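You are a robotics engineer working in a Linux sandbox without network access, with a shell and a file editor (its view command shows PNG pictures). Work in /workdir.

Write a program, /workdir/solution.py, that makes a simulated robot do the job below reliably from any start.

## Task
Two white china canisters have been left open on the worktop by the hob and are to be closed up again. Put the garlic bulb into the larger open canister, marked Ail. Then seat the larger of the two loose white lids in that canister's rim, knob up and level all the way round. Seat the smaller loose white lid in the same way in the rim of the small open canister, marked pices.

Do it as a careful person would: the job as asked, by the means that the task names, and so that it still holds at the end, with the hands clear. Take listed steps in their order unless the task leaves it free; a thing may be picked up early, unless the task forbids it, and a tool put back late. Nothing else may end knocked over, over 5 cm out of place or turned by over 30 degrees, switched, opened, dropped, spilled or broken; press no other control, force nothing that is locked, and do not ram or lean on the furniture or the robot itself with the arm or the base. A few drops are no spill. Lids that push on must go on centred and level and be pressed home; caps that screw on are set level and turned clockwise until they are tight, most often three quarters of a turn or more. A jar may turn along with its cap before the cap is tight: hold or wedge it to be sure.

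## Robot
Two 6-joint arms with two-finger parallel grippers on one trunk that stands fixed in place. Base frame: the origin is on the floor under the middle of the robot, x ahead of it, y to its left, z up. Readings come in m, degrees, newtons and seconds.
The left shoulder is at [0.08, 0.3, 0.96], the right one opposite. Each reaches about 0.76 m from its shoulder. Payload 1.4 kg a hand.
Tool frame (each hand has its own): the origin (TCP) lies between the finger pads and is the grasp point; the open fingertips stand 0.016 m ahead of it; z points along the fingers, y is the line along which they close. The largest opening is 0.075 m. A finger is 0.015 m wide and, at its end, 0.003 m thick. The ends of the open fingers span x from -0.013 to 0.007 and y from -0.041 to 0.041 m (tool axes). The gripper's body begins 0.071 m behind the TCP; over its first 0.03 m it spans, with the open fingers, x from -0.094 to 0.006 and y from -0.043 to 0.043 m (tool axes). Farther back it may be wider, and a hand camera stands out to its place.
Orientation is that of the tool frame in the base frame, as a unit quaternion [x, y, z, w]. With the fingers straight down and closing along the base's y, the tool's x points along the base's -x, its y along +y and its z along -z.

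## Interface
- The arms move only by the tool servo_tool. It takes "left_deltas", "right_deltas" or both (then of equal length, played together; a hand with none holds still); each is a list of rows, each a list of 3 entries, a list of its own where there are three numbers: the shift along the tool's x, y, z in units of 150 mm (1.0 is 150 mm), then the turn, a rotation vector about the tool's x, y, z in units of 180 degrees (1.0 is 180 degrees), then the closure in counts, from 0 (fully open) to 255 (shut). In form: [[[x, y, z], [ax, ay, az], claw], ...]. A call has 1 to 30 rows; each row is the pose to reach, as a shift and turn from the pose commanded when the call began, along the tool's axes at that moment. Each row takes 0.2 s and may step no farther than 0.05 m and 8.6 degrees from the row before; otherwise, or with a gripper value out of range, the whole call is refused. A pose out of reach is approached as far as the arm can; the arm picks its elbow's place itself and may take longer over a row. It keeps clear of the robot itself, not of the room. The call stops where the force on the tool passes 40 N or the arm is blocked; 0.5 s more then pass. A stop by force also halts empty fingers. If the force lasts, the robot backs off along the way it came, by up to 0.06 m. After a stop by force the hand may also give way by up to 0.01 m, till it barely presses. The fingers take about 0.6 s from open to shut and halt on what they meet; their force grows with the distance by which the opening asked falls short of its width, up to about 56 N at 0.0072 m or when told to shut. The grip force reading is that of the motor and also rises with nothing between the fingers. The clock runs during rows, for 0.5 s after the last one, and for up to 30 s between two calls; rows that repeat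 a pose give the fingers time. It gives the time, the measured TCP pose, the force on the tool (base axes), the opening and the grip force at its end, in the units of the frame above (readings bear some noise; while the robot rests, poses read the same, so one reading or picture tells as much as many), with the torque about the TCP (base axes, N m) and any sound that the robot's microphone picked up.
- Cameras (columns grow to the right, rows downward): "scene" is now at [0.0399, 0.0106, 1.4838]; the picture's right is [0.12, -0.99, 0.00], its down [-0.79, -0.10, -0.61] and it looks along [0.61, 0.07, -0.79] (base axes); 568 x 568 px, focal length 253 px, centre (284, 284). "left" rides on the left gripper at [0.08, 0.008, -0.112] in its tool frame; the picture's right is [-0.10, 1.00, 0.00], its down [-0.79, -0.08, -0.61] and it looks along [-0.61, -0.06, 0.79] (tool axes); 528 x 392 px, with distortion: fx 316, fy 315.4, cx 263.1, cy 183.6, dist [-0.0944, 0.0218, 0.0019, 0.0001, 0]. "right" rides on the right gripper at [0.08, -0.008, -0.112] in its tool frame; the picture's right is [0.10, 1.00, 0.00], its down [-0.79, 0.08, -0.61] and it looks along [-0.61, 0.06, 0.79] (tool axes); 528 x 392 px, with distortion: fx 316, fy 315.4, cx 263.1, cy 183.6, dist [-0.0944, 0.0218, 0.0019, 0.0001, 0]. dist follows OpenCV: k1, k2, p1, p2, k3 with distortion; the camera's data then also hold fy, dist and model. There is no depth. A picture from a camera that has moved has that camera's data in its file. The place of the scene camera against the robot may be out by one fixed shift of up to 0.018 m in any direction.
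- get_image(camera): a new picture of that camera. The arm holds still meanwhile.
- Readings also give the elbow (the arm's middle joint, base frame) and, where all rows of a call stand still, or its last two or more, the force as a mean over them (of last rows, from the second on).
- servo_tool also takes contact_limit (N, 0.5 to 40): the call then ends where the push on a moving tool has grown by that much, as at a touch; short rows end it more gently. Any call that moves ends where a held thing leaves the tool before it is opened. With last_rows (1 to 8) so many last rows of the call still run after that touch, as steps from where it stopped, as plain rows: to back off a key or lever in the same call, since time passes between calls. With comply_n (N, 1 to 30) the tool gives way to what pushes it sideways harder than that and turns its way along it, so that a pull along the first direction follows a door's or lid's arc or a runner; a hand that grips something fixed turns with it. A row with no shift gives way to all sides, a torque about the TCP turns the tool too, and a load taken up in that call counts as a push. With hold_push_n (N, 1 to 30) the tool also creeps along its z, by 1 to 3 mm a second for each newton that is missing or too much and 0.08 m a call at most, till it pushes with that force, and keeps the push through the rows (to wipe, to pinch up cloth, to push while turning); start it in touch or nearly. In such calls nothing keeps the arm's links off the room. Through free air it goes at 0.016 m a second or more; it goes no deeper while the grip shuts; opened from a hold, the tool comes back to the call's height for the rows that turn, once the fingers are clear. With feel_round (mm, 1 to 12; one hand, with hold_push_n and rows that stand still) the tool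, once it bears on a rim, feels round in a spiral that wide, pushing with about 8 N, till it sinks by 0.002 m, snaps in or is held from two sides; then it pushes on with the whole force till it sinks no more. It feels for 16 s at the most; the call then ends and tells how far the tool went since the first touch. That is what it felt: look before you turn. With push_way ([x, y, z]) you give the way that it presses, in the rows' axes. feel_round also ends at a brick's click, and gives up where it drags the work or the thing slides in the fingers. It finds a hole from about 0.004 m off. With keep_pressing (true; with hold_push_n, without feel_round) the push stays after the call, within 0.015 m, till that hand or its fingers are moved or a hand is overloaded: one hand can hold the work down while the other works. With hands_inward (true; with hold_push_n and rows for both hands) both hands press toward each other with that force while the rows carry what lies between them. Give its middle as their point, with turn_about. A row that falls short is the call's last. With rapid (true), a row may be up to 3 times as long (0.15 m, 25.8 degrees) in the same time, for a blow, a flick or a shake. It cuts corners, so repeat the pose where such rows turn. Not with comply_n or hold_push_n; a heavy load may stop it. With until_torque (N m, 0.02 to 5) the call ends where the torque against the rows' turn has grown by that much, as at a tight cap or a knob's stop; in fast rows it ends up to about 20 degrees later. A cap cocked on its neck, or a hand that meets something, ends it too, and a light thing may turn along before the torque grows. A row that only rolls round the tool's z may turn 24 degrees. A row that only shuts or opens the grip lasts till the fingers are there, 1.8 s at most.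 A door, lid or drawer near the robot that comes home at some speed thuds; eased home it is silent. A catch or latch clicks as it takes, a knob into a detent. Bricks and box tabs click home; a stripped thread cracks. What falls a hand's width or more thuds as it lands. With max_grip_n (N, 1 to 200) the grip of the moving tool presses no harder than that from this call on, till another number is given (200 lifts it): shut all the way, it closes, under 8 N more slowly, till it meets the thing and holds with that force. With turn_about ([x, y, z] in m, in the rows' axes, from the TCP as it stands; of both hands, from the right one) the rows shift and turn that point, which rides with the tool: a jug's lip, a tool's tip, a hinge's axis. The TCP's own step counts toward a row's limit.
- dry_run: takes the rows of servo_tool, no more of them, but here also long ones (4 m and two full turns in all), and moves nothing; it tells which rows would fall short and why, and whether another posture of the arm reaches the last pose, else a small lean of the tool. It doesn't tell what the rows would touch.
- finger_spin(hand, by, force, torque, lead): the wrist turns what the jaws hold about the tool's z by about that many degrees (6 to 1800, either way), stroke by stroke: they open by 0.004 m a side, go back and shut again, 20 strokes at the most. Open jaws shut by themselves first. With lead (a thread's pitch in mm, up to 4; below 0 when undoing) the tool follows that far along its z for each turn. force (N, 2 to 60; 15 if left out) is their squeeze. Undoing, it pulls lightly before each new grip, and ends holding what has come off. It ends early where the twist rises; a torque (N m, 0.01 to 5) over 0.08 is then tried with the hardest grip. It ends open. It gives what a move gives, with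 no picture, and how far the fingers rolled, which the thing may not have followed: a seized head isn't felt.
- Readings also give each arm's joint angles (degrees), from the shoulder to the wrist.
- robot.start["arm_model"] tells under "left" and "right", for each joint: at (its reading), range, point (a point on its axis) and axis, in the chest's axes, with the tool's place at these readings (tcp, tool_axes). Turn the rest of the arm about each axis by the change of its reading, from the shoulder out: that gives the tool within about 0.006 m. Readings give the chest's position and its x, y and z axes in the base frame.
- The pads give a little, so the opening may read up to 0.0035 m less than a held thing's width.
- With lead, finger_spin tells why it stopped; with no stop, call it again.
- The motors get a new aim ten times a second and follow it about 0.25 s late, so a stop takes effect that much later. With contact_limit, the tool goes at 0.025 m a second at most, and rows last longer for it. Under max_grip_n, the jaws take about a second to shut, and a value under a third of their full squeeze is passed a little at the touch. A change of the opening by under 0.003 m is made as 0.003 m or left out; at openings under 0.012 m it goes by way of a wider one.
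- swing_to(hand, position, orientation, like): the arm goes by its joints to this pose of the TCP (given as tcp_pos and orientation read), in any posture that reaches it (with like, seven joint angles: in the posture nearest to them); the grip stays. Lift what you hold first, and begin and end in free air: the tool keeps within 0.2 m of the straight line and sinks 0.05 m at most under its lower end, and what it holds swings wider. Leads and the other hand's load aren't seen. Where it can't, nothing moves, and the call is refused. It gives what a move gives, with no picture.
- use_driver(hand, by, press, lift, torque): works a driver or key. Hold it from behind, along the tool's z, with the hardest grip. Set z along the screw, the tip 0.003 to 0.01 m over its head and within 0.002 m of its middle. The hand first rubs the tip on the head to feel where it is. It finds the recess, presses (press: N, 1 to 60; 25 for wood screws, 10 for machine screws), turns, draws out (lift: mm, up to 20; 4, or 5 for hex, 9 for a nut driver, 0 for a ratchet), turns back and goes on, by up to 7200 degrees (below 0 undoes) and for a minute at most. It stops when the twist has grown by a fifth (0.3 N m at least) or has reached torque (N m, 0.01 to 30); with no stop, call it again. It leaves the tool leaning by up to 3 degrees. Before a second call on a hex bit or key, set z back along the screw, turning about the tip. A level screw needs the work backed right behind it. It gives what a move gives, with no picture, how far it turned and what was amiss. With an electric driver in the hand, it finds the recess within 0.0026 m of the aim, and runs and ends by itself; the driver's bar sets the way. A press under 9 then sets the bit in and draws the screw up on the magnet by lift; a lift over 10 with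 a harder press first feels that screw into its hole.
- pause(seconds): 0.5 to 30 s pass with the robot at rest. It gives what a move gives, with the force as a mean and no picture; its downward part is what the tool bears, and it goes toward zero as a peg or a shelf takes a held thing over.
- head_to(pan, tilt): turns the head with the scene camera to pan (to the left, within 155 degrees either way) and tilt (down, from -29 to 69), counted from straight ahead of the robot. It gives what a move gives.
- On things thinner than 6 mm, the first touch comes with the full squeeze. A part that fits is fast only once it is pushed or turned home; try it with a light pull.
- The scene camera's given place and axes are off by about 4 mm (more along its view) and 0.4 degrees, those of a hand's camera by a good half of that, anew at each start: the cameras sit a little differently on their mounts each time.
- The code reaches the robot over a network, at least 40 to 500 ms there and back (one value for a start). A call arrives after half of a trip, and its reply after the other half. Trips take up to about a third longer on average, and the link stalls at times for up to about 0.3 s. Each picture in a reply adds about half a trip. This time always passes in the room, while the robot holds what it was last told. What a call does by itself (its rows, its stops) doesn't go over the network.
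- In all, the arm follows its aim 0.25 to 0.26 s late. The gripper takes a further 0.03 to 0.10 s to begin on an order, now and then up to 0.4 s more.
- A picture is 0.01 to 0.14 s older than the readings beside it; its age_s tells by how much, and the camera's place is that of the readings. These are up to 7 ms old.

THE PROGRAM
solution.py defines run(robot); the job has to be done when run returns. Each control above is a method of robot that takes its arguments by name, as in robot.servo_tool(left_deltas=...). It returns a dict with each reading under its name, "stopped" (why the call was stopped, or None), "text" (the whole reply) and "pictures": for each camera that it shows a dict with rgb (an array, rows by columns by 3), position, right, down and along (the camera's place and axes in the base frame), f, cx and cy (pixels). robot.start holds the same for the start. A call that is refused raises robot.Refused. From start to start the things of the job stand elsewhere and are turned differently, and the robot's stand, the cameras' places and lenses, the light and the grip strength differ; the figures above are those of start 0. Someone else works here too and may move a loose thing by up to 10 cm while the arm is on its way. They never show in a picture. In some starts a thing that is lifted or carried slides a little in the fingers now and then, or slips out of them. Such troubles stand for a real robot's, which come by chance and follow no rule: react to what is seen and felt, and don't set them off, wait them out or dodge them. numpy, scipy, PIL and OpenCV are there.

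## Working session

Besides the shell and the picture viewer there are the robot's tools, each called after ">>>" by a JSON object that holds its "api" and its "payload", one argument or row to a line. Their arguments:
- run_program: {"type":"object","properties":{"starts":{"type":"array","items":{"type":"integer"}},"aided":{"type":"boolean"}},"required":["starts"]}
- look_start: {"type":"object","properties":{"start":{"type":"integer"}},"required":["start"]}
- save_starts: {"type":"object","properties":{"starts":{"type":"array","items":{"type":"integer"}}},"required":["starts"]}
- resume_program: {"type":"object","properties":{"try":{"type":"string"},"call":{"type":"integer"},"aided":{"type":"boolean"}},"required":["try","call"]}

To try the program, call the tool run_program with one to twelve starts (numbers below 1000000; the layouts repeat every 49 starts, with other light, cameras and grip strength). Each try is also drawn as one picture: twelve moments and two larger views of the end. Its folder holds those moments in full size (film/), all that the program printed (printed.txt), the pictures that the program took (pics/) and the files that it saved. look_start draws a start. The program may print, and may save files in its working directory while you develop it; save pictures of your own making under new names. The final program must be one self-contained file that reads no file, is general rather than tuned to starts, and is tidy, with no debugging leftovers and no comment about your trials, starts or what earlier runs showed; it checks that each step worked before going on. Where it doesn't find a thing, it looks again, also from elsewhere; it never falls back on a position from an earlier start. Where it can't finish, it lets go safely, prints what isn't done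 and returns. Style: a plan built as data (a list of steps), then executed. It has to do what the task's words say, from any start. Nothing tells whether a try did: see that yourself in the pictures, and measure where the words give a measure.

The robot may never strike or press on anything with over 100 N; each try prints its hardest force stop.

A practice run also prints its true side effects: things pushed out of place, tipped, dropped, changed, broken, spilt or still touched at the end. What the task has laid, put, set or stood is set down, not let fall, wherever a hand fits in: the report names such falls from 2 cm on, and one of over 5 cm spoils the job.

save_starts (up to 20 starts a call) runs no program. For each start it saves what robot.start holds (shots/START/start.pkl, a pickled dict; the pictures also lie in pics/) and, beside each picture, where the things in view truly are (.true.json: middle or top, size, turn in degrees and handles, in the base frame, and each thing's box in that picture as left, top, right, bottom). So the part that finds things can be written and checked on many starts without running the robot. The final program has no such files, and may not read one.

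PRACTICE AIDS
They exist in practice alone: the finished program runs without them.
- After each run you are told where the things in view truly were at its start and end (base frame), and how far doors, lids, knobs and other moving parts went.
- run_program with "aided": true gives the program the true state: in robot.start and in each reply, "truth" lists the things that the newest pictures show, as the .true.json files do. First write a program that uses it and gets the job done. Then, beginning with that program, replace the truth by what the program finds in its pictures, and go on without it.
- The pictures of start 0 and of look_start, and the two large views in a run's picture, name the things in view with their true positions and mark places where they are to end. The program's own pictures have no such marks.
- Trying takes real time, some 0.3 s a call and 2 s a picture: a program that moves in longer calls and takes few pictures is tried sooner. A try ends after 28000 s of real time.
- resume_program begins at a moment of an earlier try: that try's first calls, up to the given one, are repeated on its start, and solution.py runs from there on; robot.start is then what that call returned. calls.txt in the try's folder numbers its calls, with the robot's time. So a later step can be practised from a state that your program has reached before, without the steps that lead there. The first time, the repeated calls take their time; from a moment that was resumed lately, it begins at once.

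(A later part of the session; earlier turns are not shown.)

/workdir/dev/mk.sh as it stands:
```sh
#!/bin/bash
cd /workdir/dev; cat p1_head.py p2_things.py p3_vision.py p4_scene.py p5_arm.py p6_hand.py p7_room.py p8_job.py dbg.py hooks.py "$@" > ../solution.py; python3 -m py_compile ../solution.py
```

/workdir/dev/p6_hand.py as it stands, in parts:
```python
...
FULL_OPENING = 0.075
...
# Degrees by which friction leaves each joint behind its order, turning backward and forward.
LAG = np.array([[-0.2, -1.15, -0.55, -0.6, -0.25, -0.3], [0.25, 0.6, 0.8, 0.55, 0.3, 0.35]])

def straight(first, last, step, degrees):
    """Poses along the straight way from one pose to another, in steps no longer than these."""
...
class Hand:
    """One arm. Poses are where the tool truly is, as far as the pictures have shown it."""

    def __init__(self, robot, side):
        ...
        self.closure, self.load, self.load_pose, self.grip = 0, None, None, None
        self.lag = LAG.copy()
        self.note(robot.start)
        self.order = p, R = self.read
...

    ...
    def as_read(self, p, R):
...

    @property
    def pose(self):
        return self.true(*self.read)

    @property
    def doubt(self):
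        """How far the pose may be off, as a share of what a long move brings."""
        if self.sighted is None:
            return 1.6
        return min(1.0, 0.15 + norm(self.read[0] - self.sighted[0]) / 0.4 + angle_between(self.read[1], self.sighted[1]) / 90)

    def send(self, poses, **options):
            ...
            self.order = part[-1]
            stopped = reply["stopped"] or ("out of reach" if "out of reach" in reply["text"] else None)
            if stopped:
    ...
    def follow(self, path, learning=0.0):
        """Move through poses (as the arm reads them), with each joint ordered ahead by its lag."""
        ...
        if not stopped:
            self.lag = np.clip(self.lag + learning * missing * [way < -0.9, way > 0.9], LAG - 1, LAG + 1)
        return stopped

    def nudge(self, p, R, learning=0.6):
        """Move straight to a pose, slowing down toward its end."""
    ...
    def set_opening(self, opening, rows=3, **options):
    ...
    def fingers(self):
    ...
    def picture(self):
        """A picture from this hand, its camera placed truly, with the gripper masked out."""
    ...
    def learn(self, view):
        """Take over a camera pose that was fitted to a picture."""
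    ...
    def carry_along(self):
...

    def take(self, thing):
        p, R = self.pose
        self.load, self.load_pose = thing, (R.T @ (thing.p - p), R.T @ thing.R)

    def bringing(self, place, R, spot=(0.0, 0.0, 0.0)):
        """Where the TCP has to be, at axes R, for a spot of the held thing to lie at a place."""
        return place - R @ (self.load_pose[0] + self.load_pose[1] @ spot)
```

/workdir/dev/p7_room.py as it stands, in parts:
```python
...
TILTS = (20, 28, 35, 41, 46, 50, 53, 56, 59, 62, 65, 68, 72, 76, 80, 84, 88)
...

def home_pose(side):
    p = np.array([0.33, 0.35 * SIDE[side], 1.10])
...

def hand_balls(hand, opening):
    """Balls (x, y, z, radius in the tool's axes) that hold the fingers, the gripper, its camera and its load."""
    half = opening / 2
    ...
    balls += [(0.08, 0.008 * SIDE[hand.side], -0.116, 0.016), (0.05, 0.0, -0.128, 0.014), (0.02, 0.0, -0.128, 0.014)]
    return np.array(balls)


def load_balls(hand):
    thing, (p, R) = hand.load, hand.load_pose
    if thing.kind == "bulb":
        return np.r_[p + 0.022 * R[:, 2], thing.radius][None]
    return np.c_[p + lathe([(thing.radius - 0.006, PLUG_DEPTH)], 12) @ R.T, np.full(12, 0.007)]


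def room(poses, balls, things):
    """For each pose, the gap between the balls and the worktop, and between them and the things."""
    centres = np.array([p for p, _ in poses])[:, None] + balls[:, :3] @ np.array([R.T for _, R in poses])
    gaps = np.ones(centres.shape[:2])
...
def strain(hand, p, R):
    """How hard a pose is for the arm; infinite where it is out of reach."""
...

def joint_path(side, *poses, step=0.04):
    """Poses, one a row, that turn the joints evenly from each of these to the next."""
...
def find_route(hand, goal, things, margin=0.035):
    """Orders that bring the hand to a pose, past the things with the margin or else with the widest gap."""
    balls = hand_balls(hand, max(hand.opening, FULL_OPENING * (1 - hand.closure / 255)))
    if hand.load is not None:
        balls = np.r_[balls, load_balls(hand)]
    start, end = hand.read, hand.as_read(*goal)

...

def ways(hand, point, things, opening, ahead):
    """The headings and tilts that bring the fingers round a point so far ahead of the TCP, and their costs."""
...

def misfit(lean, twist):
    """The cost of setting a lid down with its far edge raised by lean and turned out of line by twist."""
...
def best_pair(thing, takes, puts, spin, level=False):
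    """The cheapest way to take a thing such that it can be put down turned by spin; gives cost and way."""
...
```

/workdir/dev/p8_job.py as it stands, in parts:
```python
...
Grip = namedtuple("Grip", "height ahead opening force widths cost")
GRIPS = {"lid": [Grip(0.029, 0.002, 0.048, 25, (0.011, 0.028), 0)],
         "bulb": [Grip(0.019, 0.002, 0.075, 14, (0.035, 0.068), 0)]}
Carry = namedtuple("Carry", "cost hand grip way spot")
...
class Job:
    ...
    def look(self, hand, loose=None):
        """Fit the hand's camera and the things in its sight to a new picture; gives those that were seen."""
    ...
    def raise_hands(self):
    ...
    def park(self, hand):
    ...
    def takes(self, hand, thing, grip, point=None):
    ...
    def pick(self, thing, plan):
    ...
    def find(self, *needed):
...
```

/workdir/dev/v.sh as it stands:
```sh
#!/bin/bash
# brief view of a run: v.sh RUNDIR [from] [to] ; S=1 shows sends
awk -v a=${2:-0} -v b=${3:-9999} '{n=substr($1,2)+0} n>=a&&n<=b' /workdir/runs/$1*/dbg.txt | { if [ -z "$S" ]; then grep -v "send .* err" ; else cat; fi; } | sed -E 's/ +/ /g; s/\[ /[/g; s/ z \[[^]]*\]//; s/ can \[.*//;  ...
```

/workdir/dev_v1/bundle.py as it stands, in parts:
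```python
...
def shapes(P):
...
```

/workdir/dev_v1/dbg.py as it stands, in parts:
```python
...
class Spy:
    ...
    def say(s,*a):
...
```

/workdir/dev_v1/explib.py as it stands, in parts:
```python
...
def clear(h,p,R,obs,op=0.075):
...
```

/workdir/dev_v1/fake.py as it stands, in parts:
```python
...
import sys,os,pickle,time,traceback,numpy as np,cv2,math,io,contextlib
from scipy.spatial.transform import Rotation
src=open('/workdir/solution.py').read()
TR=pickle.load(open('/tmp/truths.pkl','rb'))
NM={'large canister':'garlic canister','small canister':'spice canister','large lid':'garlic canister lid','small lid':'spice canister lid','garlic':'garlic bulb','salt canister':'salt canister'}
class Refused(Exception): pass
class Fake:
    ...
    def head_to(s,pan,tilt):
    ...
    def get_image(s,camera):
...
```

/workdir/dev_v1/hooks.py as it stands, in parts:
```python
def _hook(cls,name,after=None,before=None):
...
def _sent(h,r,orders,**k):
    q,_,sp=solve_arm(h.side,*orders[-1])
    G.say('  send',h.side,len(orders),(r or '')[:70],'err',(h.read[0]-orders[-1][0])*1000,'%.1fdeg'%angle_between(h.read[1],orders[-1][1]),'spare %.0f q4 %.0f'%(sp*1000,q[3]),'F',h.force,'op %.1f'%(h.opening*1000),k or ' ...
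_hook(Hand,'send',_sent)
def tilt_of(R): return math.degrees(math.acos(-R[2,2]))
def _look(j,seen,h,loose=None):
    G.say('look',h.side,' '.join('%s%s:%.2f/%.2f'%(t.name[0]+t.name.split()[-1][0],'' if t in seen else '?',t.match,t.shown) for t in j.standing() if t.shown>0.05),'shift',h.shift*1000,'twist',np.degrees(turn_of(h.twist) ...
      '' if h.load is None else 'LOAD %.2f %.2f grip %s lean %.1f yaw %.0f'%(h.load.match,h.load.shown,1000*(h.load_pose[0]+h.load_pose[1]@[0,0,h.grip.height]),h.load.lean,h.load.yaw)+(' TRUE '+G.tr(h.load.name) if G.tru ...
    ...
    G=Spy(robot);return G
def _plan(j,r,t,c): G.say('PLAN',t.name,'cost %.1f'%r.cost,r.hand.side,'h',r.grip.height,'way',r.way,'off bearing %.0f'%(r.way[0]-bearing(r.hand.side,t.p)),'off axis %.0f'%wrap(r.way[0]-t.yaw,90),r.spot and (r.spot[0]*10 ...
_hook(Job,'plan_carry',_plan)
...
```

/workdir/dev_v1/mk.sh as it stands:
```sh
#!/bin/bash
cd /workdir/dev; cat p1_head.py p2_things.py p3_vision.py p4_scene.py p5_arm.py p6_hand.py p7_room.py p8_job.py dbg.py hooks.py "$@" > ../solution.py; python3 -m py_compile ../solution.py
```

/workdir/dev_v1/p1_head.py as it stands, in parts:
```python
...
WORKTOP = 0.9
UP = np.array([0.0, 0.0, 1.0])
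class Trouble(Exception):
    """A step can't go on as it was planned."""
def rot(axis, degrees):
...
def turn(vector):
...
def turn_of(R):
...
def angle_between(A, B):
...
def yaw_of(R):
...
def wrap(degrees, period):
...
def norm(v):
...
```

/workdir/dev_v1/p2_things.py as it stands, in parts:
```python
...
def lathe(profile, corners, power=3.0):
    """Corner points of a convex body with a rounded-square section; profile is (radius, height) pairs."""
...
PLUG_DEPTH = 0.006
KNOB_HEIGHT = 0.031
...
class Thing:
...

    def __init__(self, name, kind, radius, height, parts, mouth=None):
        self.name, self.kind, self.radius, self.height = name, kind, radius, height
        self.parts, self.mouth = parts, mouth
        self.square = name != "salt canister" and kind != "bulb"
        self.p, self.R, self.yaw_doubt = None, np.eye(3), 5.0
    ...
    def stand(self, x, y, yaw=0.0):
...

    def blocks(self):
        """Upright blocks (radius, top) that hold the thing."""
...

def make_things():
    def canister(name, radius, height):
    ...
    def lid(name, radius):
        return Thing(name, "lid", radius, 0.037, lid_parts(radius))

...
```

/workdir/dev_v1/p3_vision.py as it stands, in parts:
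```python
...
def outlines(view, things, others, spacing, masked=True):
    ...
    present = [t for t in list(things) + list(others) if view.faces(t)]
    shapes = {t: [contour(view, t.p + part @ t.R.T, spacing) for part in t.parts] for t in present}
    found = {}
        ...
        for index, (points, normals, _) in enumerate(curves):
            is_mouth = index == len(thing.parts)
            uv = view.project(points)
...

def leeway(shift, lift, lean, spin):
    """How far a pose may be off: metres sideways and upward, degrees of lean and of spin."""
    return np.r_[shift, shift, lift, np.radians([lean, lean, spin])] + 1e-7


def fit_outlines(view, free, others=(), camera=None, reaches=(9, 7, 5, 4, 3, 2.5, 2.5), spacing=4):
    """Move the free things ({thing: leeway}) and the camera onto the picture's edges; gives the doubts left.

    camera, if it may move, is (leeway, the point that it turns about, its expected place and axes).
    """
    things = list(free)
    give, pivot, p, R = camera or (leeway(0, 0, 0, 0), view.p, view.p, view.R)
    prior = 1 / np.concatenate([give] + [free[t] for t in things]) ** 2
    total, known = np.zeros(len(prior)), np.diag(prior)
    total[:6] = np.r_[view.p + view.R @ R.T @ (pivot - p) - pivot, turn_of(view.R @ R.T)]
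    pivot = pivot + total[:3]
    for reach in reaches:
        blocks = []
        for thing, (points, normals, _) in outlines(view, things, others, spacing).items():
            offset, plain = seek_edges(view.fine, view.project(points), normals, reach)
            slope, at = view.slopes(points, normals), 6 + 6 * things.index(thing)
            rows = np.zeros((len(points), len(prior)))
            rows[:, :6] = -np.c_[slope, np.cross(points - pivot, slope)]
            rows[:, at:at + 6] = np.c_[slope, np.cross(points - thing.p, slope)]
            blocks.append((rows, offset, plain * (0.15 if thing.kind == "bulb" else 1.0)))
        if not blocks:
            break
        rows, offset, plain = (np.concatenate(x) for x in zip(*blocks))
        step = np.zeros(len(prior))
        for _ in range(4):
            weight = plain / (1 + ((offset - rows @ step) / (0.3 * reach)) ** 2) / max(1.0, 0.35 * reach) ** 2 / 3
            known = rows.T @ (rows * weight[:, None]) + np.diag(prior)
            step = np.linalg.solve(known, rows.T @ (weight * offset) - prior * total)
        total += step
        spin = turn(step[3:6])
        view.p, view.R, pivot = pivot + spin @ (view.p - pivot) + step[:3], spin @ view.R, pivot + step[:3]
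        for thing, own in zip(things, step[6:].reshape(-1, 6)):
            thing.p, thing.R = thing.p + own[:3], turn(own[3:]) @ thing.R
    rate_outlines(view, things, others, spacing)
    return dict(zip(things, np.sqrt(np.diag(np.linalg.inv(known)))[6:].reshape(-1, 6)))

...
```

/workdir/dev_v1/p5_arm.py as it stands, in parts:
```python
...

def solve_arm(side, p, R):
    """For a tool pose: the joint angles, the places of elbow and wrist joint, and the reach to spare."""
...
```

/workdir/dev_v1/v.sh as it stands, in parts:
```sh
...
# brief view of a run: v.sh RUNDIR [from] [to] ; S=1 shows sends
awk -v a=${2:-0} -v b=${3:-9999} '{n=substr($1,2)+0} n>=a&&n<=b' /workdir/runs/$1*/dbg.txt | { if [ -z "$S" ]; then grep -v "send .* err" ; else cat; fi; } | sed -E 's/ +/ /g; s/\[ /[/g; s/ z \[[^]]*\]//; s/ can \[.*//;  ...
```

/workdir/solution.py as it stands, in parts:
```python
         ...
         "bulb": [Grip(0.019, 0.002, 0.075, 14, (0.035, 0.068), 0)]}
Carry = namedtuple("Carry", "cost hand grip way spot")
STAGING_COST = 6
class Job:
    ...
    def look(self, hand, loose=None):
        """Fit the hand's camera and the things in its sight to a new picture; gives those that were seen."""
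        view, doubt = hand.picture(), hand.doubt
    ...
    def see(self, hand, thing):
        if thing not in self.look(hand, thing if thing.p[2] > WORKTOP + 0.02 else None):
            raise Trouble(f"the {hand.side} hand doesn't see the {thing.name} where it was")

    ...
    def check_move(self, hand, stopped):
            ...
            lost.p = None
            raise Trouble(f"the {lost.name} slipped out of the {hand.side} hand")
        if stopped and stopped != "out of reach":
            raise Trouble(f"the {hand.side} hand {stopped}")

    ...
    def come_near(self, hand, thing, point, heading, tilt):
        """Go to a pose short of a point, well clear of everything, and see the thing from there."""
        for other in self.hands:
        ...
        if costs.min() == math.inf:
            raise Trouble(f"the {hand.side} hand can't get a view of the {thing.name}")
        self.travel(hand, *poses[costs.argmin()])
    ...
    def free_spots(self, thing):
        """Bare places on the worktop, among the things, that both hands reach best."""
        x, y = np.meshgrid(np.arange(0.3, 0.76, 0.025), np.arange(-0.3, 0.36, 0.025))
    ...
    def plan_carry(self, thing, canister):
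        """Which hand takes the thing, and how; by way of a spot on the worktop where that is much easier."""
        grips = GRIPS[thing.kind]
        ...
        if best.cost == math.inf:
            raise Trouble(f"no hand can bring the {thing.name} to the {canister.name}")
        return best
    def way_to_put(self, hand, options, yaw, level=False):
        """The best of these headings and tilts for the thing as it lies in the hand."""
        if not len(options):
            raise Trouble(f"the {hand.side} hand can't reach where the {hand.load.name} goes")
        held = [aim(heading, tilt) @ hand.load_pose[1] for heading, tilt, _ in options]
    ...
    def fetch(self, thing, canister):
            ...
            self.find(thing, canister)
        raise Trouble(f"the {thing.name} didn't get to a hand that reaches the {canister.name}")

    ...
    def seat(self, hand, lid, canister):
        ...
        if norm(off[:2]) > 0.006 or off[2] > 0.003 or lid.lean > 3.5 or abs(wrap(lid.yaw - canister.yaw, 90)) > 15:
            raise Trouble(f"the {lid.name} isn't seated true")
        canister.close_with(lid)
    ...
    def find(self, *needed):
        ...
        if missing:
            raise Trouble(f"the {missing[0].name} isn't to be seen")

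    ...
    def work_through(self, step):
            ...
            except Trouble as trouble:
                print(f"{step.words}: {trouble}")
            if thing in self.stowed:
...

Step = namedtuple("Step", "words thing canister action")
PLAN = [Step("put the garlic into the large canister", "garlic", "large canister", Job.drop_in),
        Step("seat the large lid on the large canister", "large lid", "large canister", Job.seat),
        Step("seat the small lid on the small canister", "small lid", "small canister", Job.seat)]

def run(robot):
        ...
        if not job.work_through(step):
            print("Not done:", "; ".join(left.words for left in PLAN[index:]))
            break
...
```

```bash
cd /workdir; paste runs/016*18/x.txt <(cut -d'[' -f1 runs/016*67/x.txt)
```

```text
far er 1.8 ey 0.9 ez 5.4 sp 21 [-1.2, 0.6, -0.6, 0.8, -0.6, 0.6]	far er 0.8 ey 0.1 ez 4.6 sp 21 
arrive er -0.0 ey -0.5 ez 6.3 sp 9 [-1.2, 0.8, -0.4, 0.8, -0.4, 0.6]	arrive er 1.7 ey -0.1 ez 7.1 sp 8 
0 1060 er 0.1 ey 0.6 ez -9.5 sp 14 [-1.2, 0.6, -0.4, 0.3, -0.3, 0.6]	0 1060 er -0.3 ey 0.6 ez -0.3 sp 14 
0 1060 er -0.7 ey -1.8 ez -0.3 sp 13 [-1.1, 0.6, -0.4, 0.3, -0.3, 0.4]	0 1060 er -1.0 ey -1.5 ez -1.3 sp 14 
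2 1045 er -0.3 ey -0.5 ez 1.0 sp 18 [-1.1, 0.6, -0.4, -0.0, 0.0, 0.4]	2 1045 er -0.1 ey -1.5 ez -3.2 sp 18 
2 1045 er -0.3 ey 1.0 ez -1.5 sp 18 [-1.1, 0.6, -0.6, -0.0, 0.0, 0.4]	2 1045 er -1.4 ey 1.5 ez -3.4 sp 18 
-2 1045 er 0.5 ey 0.3 ez -3.5 sp 20 [-1.4, 0.6, -0.6, 0.4, -0.4, 0.4]	-2 1045 er -0.3 ey -0.1 ez 0.1 sp 20 
3 1045 er 0.6 ey 0.7 ez 10.8 sp 15 [-1.4, 0.6, 0.4, 0.4, -0.4, -0.2]	3 1045 er -0.4 ey -0.8 ez 4.9 sp 16 
0 1035 er -0.3 ey -1.6 ez 5.0 sp 23 [-1.2, 0.6, 0.4, 0.2, -0.2, -0.2]	0 1035 er 0.6 ey -1.5 ez 0.4 sp 23 
0 1025 er 0.6 ey 1.2 ez 3.8 sp 26 [-1.2, 0.6, 0.4, 0.5, -0.2, -0.2]	0 1025 er 0.3 ey 1.6 ez 3.3 sp 26 
-30 1060 er 0.2 ey -1.1 ez 0.6 sp 41 [-1.2, 0.6, 0.4, 0.5, -0.2, -0.1]	-30 1060 er -2.1 ey -0.7 ez -3.8 sp 42 
far er -1.3 ey -0.2 ez 8.4 sp 10 [-1.2, 0.6, -0.6, 0.8, -0.6, 0.6]	far er -0.2 ey 0.1 ez 5.0 sp 12 
arrive er -0.8 ey 0.4 ez -4.2 sp 17 [-1.2, 0.5, -0.6, 0.7, -0.8, 0.6]	arrive er -0.4 ey 0.3 ez -0.3 sp 17 
0 1060 er 0.1 ey -0.7 ez 1.7 sp 24 [-1.1, 0.5, -0.6, 0.7, -0.8, 0.6]	0 1060 er 0.0 ey -0.9 ez 2.8 sp 24 
0 1060 er -1.1 ey -0.4 ez -4.3 sp 26 [-1.1, 0.5, -0.6, 0.7, -0.8, 0.6]	0 1060 er -0.9 ey 0.3 ez 0.6 sp 24 
2 1045 er -0.5 ey -1.6 ez -0.7 sp 31 [-1.0, 0.5, -0.6, 0.6, -0.8, 0.6]	2 1045 er -0.6 ey -1.5 ez 2.6 sp 31 
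2 1045 er -0.3 ey 1.4 ez -0.5 sp 31 [-1.0, 0.5, -0.6, 0.6, -0.8, 0.6]	2 1045 er 0.2 ey 1.1 ez -6.4 sp 33 
-2 1045 er 1.7 ey -0.1 ez -2.1 sp 35 [-1.2, 0.5, -0.6, 0.5, -0.5, 0.6]	-2 1045 er -0.2 ey -0.9 ez -0.3 sp 33 
3 1045 er -0.5 ey -0.4 ez 2.8 sp 30 [-1.2, 0.6, -0.5, 0.5, -0.5, 0.5]	3 1045 er -1.0 ey 0.3 ez 2.7 sp 29 
0 1035 er 0.6 ey -1.5 ez 1.4 sp 37 [-1.3, 0.6, -0.5, 0.9, -0.6, 0.5]	0 1035 er 0.0 ey 0.4 ez 0.5 sp 37 
0 1025 er -0.6 ey 2.0 ez 1.3 sp 43 [-1.2, 0.6, -0.5, 0.9, -0.8, 0.5]	0 1025 er -1.6 ey 0.1 ez 0.3 sp 44 
-30 1060 er -1.1 ey -0.6 ez -0.5 sp 50 [-1.1, 0.6, -0.5, 0.7, -0.8, 0.5]	-30 1060 er -0.3 ey 0.4 ez -1.4 sp 50 
far er -4.4 ey -0.3 ez -0.9 sp 56 [-1.2, 0.6, -0.6, 0.8, -0.6, 0.6]	far er -4.8 ey -2.2 ez -0.7 sp 56 
arrive er 0.5 ey -0.3 ez -5.2 sp 67 [-1.2, 0.4, -0.6, 0.5, -0.5, 0.6]	arrive er 0.3 ey 0.7 ez -4.6 sp 65 
0 1060 er -0.9 ey 0.2 ez 3.0 sp 75 [-1.1, 0.4, -0.6, 0.8, -0.8, 0.6]	0 1060 er -0.6 ey -0.0 ez 0.4 sp 77 
0 1060 er -0.2 ey -0.8 ez -1.5 sp 77 [-1.1, 0.4, -0.6, 0.5, -0.5, 0.6]	0 1060 er -0.8 ey -0.9 ez 1.0 sp 76 
2 1045 er 0.5 ey -0.5 ez 2.2 sp 84 [-1.1, 0.4, -0.6, 0.7, -0.6, 0.6]	2 1045 er 0.3 ey 0.2 ez -1.5 sp 86 
2 1045 er -0.4 ey -0.1 ez -4.1 sp 87 [-1.1, 0.4, -0.6, 0.1, -0.6, 0.6]	2 1045 er -2.0 ey 1.0 ez -0.7 sp 85 
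-2 1045 er -0.3 ey 0.1 ez -0.2 sp 87 [-1.2, 0.4, -0.6, 0.4, -0.6, 0.3]	-2 1045 er -0.3 ey 1.3 ez 2.6 sp 89 
3 1045 er 2.9 ey -0.2 ez 5.9 sp 82 [-1.2, 0.4, -0.1, 0.4, -0.6, 0.3]	3 1045 er -0.9 ey -0.8 ez 5.2 sp 83 
0 1035 er 1.2 ey 0.3 ez 5.7 sp 91 [-1.0, 0.4, -0.1, 0.7, -0.6, 0.3]	0 1035 er -1.0 ey -0.2 ez 1.6 sp 92 
0 1025 er 0.7 ey 1.4 ez 0.8 sp 100 [-1.0, 0.4, -0.1, 0.5, -0.3, 0.3]	0 1025 er -0.0 ey 0.6 ez -0.3 sp 99 
-30 1060 er -0.5 ey -0.5 ez -1.0 sp 98 [-1.0, 0.4, -0.2, 0.5, -0.3, 0.3]	-30 1060 er 1.2 ey -0.4 ez -0.4 sp 97 
```

```bash
cd /workdir/dev; python3 - <<'E'
s=open('p6_hand.py').read()
s=s.replace("LAG = np.array([[-0.2, -1.15, -0.55, -0.6, -0.25, -0.3], [0.25, 0.6, 0.8, 0.55, 0.3, 0.35]])","LAG = np.array([[-0.12, -1.1, -0.5, -0.55, -0.2, -0.3], [0.12, 0.6, 0.6, 0.5, 0.2, 0.3]])")
s=s.replace("LAG - 1, LAG + 1)","LAG - 0.6, LAG + 0.6)").replace("learning=0.6","learning=0.4")
open('p6_hand.py','w').write(s)
E
cat > x2.py <<'E'
def _run(robot):
    GRIPS['bulb']=[Grip(0.043, 0.004, 0.04, 10, (0.002, 0.03), 0)]
    job=Job(robot);job.raise_hands();g=job.things['garlic'];job.find(g)
    h=job.hands[0];w=job.takes(h,g,GRIPS['bulb'][0]);w=w[w[:,1]>=62];way=w[w[:,2].argmin(),:2];G.say('way',way)
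    job.pick(g,Carry(0,h,GRIPS['bulb'][0],way,None))
    job.park(h);job.look(h)
E
./mk.sh x2.py
```

```text
(no output)
```

>>> {"api": "run_program", "payload": {
  "starts": [18],
  "aided": true
}}

```text
start 18: the program crashed; ended at 29 s after 10 calls; force stops 0; side effects: garlic is still touched; picture: runs/017_start18/film.png
truly, at the start (base frame, m): garlic bulb middle [0.49, 0.228, 0.926], turned -153.0 degrees; garlic canister middle [0.574, -0.027, 0.955], turned -68.0 degrees; garlic canister lid middle [0.445, 0.049, 0.918], turned -45.0 degrees; spice canister lid middle [0.383, 0.14, 0.918], turned -179.0 degrees; spice canister middle [0.602, 0.148, 0.944], turned 84.0 degrees; dishwasher program dial middle [0.459, -0.102, 0.777], turned to 0.0 degrees (shut 0.0, open 240.0); dishwasher power button middle [0.423, -0.053, 0.771], slid to -0.0 (shut 0.0, open 0.002); dishwasher start button middle [0.664, -0.294, 0.771], slid to -0.0 (shut 0.0, open 0.002); salt canister middle [0.75, -0.071, 0.955], turned -135.0 degrees; salt canister lid middle [0.75, -0.071, 1.022], turned -135.0 degrees
truly, at the end (base frame, m): garlic bulb middle [0.49, 0.228, 0.926], turned -163.0 degrees; garlic canister middle [0.574, -0.027, 0.955], turned -68.0 degrees; garlic canister lid middle [0.445, 0.049, 0.918], turned -45.0 degrees; spice canister lid middle [0.383, 0.14, 0.918], turned -179.0 degrees; spice canister middle [0.602, 0.148, 0.944], turned 84.0 degrees; bottle of apple juice middle [0.747, 0.122, 1.0], turned -164.0 degrees; bottle of walnut oil middle [0.792, 0.184, 0.985], turned -110.0 degrees; bottle of plum brandy middle [0.853, 0.228, 1.01], turned -116.0 degrees; dishwasher program dial middle [0.459,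 -0.102, 0.777], turned to 0.0 degrees (shut 0.0, open 240.0); bottle of cider middle [0.867, 0.117, 1.045], turned -109.0 degrees; salt canister middle [0.75, -0.071, 0.955], turned -135.0 degrees; salt canister lid middle [0.75, -0.071, 1.022], turned -135.0 degrees; bottle of vinegar middle [0.898, 0.29, 0.99], turned -138.0 degrees; bottle of white wine middle [0.873, -0.004, 1.035], turned -154.0 degrees
truly, parts that move: dishwasher program dial turns from 0 (shut) to 240 (open) degrees: 0 at the start, 0 to 0 on the way, 0 at the end; dishwasher power button slides from 0 (shut) to 2 (open) mm: -0 at the start, -0 to -0 on the way, -0 at the end; dishwasher start button slides from 0 (shut) to 2 (open) mm: -0 at the start, -0 to -0 on the way, -0 at the end
Traceback (most recent call last):
  File "solution.py", line 1219, in run
    try: _run(spy(robot))
         ~~~~^^^^^^^^^^^^
  File "solution.py", line 1225, in _run
    job.pick(g,Carry(0,h,GRIPS['bulb'][0],way,None))
    ~~~~~~~~^^^^^^^^^^^^^^^^^^^^^^^^^^^^^^^^^^^^^^^^
  File "solution.py", line 1015, in pick
    raise Trouble(f"the {hand.side} hand didn't get hold of the {thing.name}")
<run_path>.Trouble: the left hand didn't get hold of the garlic
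```

```bash
cd /workdir; S=1 dev/v.sh 017; cd runs/017*; python3 ../../dev/mont.py /tmp/m.png 2 0.6 $(ls d*.jpg | tail -4)
```

```text
[1 4s] send left 15 err [-0.4 0.3 -3.8] 0.9deg spare 122 q4 66 F [2.6 -0.4 0.4] op 75.1 
[2 8s] send right 15 err [0.7 0.9 -0.2] 0.6deg spare 125 q4 66 F [1.2 1.1 1.1] op 75.1 
[3 8s] survey lc(567,-38,21)0.86 sc(595,136,-4)0.89 ll(439,39,44)0.98 sl(377,129,-0)0.98 gg(485,217,0)0.91 sc(742,-82,-0)0.84
[3 8s] way [-11.1 62. ]
[4 17s] send left 11 err [1.3 0.2 1. ] 0.4deg spare 263 q4 9 F [1.3 0. 2. ] op 75.1 
[5 17s] look left lc:0.70/0.64 sc:0.79/0.78 ll:0.89/0.30 sl:0.89/0.29 gg:0.75/0.94 sc:0.69/0.19 shift [-2.3 -8.7 -3. ] tilt 54 
[6 22s] send left 8 err [-3.1 0.5 -1.9] 0.8deg spare 258 q4 -10 F [-4.2 0.8 -0.3] op 75.1 
[7 22s] look left lc:0.78/0.43 sc:0.79/0.70 ll?:0.56/0.07 gg:0.73/0.86 sc:0.85/0.51 shift [-3.3 -8.3 -3.7] tilt 62 
[8 24s] send left 6 err [-2.9 0.2 -1.3] 0.4deg spare 256 q4 -17 F [-3.2 0.8 1.4] op 40.1 
[9 24s] look left lc:0.94/0.34 sc:0.81/0.57 gg:0.68/0.80 sc:0.66/0.67 shift [-2.9 -8.6 -2. ] tilt 62 
[10 29s] send left 5 err [6.8 -1.3 12.6] 2.8deg spare 256 q4 -17 F [-1. 0.7 0.1] op 0.0 {'max_grip_n': 10}
[10 29s] TROUBLE the left hand didn't get hold of the garlic
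```

View /tmp/m.png

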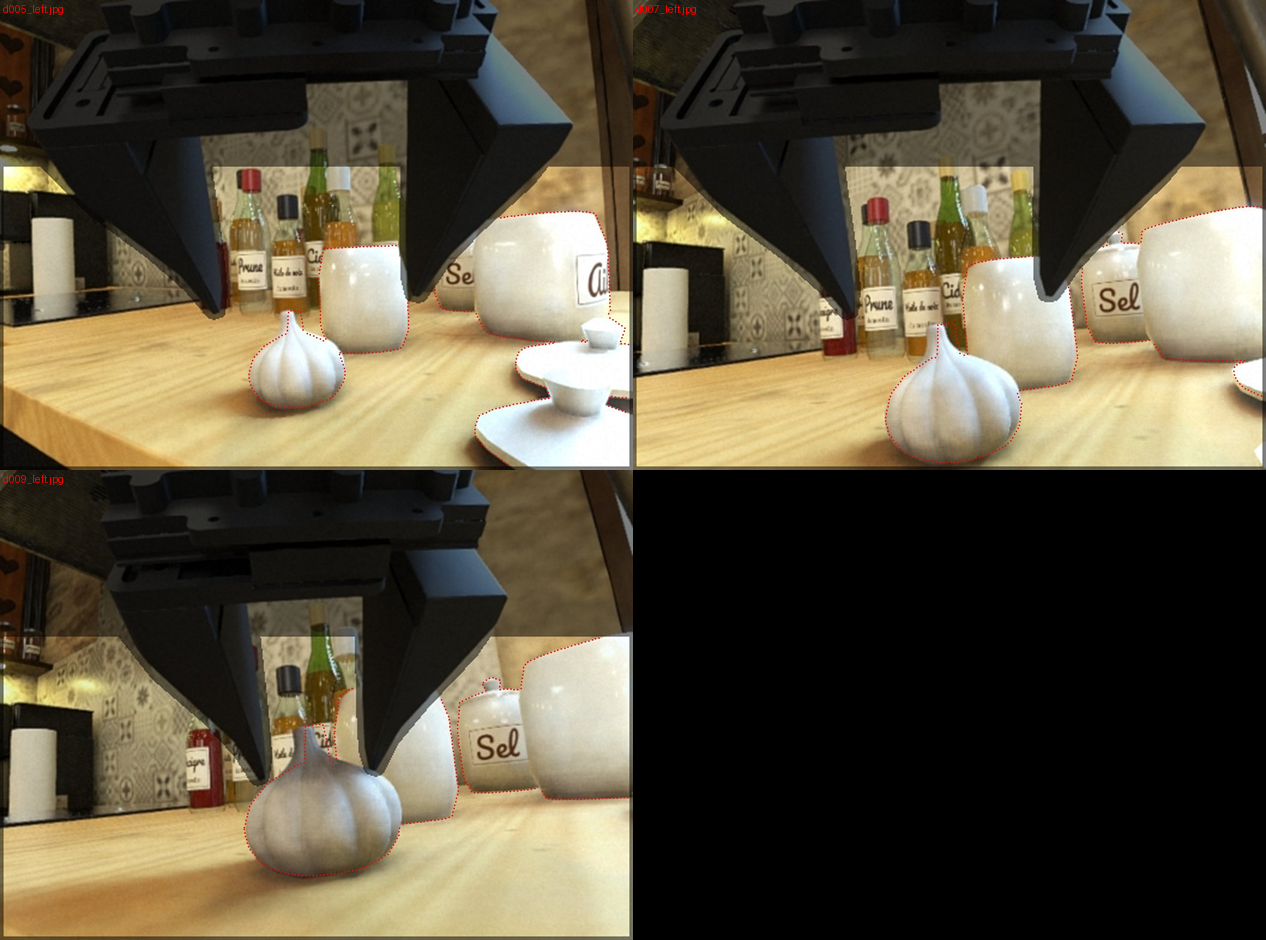

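```bash
cd /workdir/dev; python3 - <<'E'
s=open('p2_things.py').read()
s=s.replace('''    def __init__(self, name, kind, radius, height, parts, mouth=None):
        self.name, self.kind, self.radius, self.height = name, kind, radius, height
        self.parts, self.mouth = parts, mouth
''','''    def __init__(self, name, kind, radius, height, parts, mouth=None, plug=None):
        self.name, self.kind, self.radius, self.height = name, kind, radius, height
        self.parts, self.mouth, self.plug = parts, mouth, plug
''')
s=s.replace('''    def blocks(self):''','''    def bodies(self, eye):
        """The corners of the parts that make the outline from there; a lid's plug shows from below."""
        below = self.plug is not None and (eye - self.p) @ self.R[:, 2] < PLUG_DEPTH + 0.005
        return [self.p + part @ self.R.T for part in self.parts + [self.plug] * int(below)]

    def blocks(self):''')
s=s.replace('''        return Thing(name, "lid", radius, 0.037, lid_parts(radius))''','''        plug = lathe([(0.68 * radius, 0.0), (0.68 * radius, PLUG_DEPTH)], 20)
        return Thing(name, "lid", radius, 0.037, lid_parts(radius), plug=plug)''')
s=s.replace('''def make_things():''','''def poses_of(movers):
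    return [(mover.p, mover.R) for mover in movers]


def restore(movers, poses):
    for mover, pose in zip(movers, poses):
        mover.p, mover.R = pose


def make_things():''')
open('p2_things.py','w').write(s)

s=open('p3_vision.py').read()
s=s.replace("shapes = {t: [contour(view, t.p + part @ t.R.T, spacing) for part in t.parts] for t in present}","shapes = {t: [contour(view, body, spacing) for body in t.bodies(view.p)] for t in present}")
s=s.replace("is_mouth = index == len(thing.parts)","is_mouth = index == len(shapes[thing])")
a=s.index('def leeway(')
s=s[:a]+'''def leeway(shift, lift, lean, spin):
    """How a pose may be off, as columns of shift and turn: metres sideways and upward, degrees of lean and spin."""
    return np.diag(np.r_[shift, shift, lift, np.radians([lean, lean, spin])] + 1e-6)


def rate_outlines(view, things, others, spacing):
    """Note on each thing how much of its outline is in sight, and how much of that lies on an edge."""
    seen, good, count = outlines(view, things, others, spacing), 0.0, 20
    for thing in things:
        thing.match = thing.shown = 0.0
        if thing in seen:
            points, normals, thing.shown = seen[thing]
            offset, plain = seek_edges(view.fine, view.project(points), normals, 3.0)
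            near = 2.5 if thing.kind == "bulb" and spacing > 2 else 1.0
            thing.match = float(np.mean(np.minimum(2 * plain, 1) * np.exp(-0.5 * (offset / near) ** 2)))
            good, count = good + thing.match * len(points), count + len(points)
    return good / count


def fit_outlines(view, free, others=(), camera=None, reaches=(9, 7, 5, 4, 3, 2.5, 2.5), spacing=4):
    """Move the free things ({thing: leeway}) and the camera onto the picture's edges.

    camera, if it may move, is (leeway, the point that it turns about, its expected place and axes).
    Gives the merit of the fit and the doubt that is left about each thing's yaw.
    """
    things = list(free)
    give, pivot, p, R = camera or (leeway(0, 0, 0, 0), view.p, view.p, view.R)
    known = prior = block_diag(*[np.linalg.inv(modes @ modes.T) for modes in [give, *free.values()]])
    total = np.zeros(len(prior))
    total[:6] = np.r_[view.p + view.R @ R.T @ (pivot - p) - pivot, turn_of(view.R @ R.T)]
    pivot = pivot + total[:3]
    for reach in reaches:
        blocks = []
        for thing, (points, normals, _) in outlines(view, things, others, spacing).items():
            offset, plain = seek_edges(view.fine, view.project(points), normals, reach)
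            slope, at = view.slopes(points, normals), 6 + 6 * things.index(thing)
            rows = np.zeros((len(points), len(prior)))
            rows[:, :6] = -np.c_[slope, np.cross(points - pivot, slope)]
            rows[:, at:at + 6] = np.c_[slope, np.cross(points - thing.p, slope)]
            blocks.append((rows, offset, plain * (0.15 if thing.kind == "bulb" else 1.0)))
        if not blocks:
            break
        rows, offset, plain = (np.concatenate(x) for x in zip(*blocks))
        step = np.zeros(len(prior))
        for _ in range(4):
            weight = plain / (1 + ((offset - rows @ step) / (0.3 * reach)) ** 2) / max(1.0, 0.35 * reach) ** 2 / 3
            known = rows.T @ (rows * weight[:, None]) + prior
            step = np.linalg.solve(known, rows.T @ (weight * offset) - prior @ total)
        total += step
        spin = turn(step[3:6])
        view.p, view.R, pivot = pivot + spin @ (view.p - pivot) + step[:3], spin @ view.R, pivot + step[:3]
        for thing, own in zip(things, step[6:].reshape(-1, 6)):
            thing.p, thing.R = thing.p + own[:3], turn(own[3:]) @ thing.R
    merit = rate_outlines(view, things, others, spacing) - 0.004 * total @ prior @ total
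    return merit, dict(zip(things, np.degrees(np.sqrt(np.diag(np.linalg.inv(known))[11::6]))))


def fit_best(view, starts, free, others=(), camera=None):
    """Fit from each start (poses of the camera and the free things) and keep the best fit."""
    movers, fits = [view, *free], []
    for start in starts:
        restore(movers, start)
        fits.append((fit_outlines(view, free, others, camera), poses_of(movers)))
    result, poses = max(fits, key=lambda fit: fit[0][0])
    restore(movers, poses)
    rate_outlines(view, list(free), others, 4)
    return result


def pixel_shifts(across, down):
    return np.stack(np.meshgrid(*[3 * np.arange(-(n // 3), n // 3 + 1) for n in (across, down)]), -1).reshape(-1, 2)


def rate_shifts(view, things, others, shifts):
    """For each shift of the things' outlines in the picture, how well they fall on its edges."""
    seen = list(outlines(view, things, others, 9, masked=False).values())
    if not seen:
        return np.zeros(len(shifts))
    uv, normals = view.project(np.concatenate([s[0] for s in seen])), np.concatenate([s[1] for s in seen])
    near = np.all(np.abs(uv - view.c) < view.c + 20 + np.abs(shifts).max(0), 1)
    uv, normals = (uv[near] + shifts[:, None]).astype(np.float32), normals[near].astype(np.float32)
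    fall = np.clip((sample(view.soft, uv - 2 * normals) - sample(view.soft, uv + 2 * normals)) / 30, 0, 1)
    sight = sample(view.open, uv)
    return np.sum(fall * sight, 1) / (np.sum(sight, 1) + 15)


def camera_starts(view, things, doubt):
    """Starts for a fit: the camera as it is expected, and where a search lays the outlines best on the edges."""
    span = int(12 + 27 * doubt)
    shifts, p, R, hopes = pixel_shifts(span, span), view.p, view.R, []
    axes = rot("z", math.degrees(math.atan2(R[1, 2], R[0, 2])))
    steps = (-1, -0.5, 0, 0.5, 1) if doubt > 0.6 else (-1, 0, 1)
    for step in itertools.product(steps, (-1, 0, 1) if doubt > 0.6 else (0,), steps):
        view.p = p + 0.012 * doubt * axes @ step
        merit = rate_shifts(view, things, (), shifts)
        merit *= np.exp(-0.05 * (np.sum(shifts ** 2, 1) / span ** 2 + np.dot(step, step) / 2))
        across, down = shifts[merit.argmax()] / view.f
        hopes.append((merit.max(), (view.p, R @ turn([down, -across, 0]))))
    view.p, picked = p, []
    for _, pose in sorted(hopes, key=lambda hope: -hope[0]):
        if all(norm(pose[0] - other[0]) > 0.01 * doubt for other in picked):
            picked.append(pose)
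    return [[pose] + poses_of(things) for pose in [(p, R)] + picked[:5 if doubt > 0.3 else 2]]


def thing_starts(view, thing, others, poses, shifts):
    """Starts for a fit: the thing as it is expected, and the best of these poses, shifted in the picture."""
    expected, hopes = (thing.p, thing.R), []
    for thing.p, thing.R in poses:
        merit = rate_shifts(view, [thing], others, shifts)
        depth = (thing.p - view.p) @ view.R[:, 2]
        hopes.append((merit.max(), (thing.p + view.R[:, :2] @ (shifts[merit.argmax()] / view.f) * depth, thing.R)))
    hopes.sort(key=lambda hope: -hope[0])
    return [[(view.p, view.R), pose] for pose in [expected] + [pose for _, pose in hopes[:5]]]


'''
open('p3_vision.py','w').write(s)
s=open('p1_head.py').read()
s=s.replace("from scipy.spatial","from scipy.linalg import block_diag\nfrom scipy.spatial")
open('p1_head.py','w').write(s)

s=open('p6_hand.py').read()
a=s.index('    def take(self')
s=s[:a]+'''    def take(self, thing):
        """Note how a thing lies in the fingers, which hold it midway between them."""
        p, R = self.pose
        aside = (thing.at(self.grip.height) - p) @ R[:, 1]
        self.load, self.load_pose = thing, (R.T @ (thing.p - p) - (0, aside, 0), R.T @ thing.R)

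    def load_leeway(self):
        """How the load may have slid and swung in the fingers."""
        (_, R), thing = self.pose, self.load
        slides = [np.r_[size * axis, 0, 0, 0] for size, axis in zip((0.003, 0.0005, 0.003), R.T)]
        axes, arm = (R[:, 1], thing.R[:, 2], np.cross(R[:, 1], thing.R[:, 2])), thing.p - thing.at(self.grip.height)
        swings = [math.radians(size) * np.r_[np.cross(axis, arm), axis] for size, axis in zip((7, 5, 2), axes)]
        return np.array(slides + swings).T

    def bringing(self, place, R, spot=(0.0, 0.0, 0.0)):
        """Where the TCP has to be, at axes R, for a spot of the held thing to lie at a place."""
        return place - R @ (self.load_pose[0] + self.load_pose[1] @ spot)


'''
open('p6_hand.py','w').write(s)

s=open('p7_room.py').read()
a=s.index('def ways(');b=s.index('def misfit')
s=s[:a]+'''def ways(hand, point, things, grip):
    """The headings and tilts that bring a grip to a point, and their costs."""
    base = bearing(hand.side, point)
    found = []
    for off, tilt in itertools.product(range(-60, 61, 6), TILTS):
        R = aim(base + off, tilt, grip.roll)
        cost = strain(hand, point - R @ grip.spot, R)
        if cost < math.inf:
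            found.append((base + off, tilt, cost + abs(tilt - 42) / 25 + max(0, tilt - 72) / 6, R))
    if not found:
        return np.zeros((0, 3))
    balls = hand_balls(hand, grip.opening)
    floor, gap = room([(point - R @ grip.spot, R) for *_, R in found], balls, things)
    gap = np.minimum(gap, room([(point - R @ grip.spot - 0.03 * R[:, 2] + 0.015 * UP, R) for *_, R in found], balls, things)[1])
    rows = np.array([row[:3] for row in found])
    rows[:, 2] += np.maximum(0, 0.025 - gap) * 250 + np.maximum(0, 0.008 - floor) * 300
    return rows[(gap > 0.004) & (floor > 0.001)]


'''+s[b:]
s=s.replace('''def joint_path(''','''def within_reach(hand, p, R):
    """The place, drawn back toward the arm as far as it has to be."""
    inward = -rot("z", bearing(hand.side, p))[:, 0]
    places = [p + back * inward for back in np.arange(0, 0.15, 0.001)]
    return next((q for q in places if solve_arm(hand.side, *hand.as_read(q, R))[2] > 0.003), p)


def joint_path(''')
s=s.replace('''    return np.array(balls)


def load_balls(hand):
    thing, (p, R) = hand.load, hand.load_pose
    if thing.kind == "bulb":
        return np.r_[p + 0.022 * R[:, 2], thing.radius][None]
    return np.c_[p + lathe([(thing.radius - 0.006, PLUG_DEPTH)], 12) @ R.T, np.full(12, 0.007)]
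''','''    return np.array(balls)


def laden_balls(hand):
    """The balls of a hand as it is now, with those of its load."""
    balls = hand_balls(hand, max(hand.opening, FULL_OPENING * (1 - hand.closure / 255)))
    if hand.load is None:
        return balls
    thing, (p, R) = hand.load, hand.load_pose
    if thing.kind == "bulb":
        return np.vstack([balls, np.r_[p + 0.022 * R[:, 2], thing.radius]])
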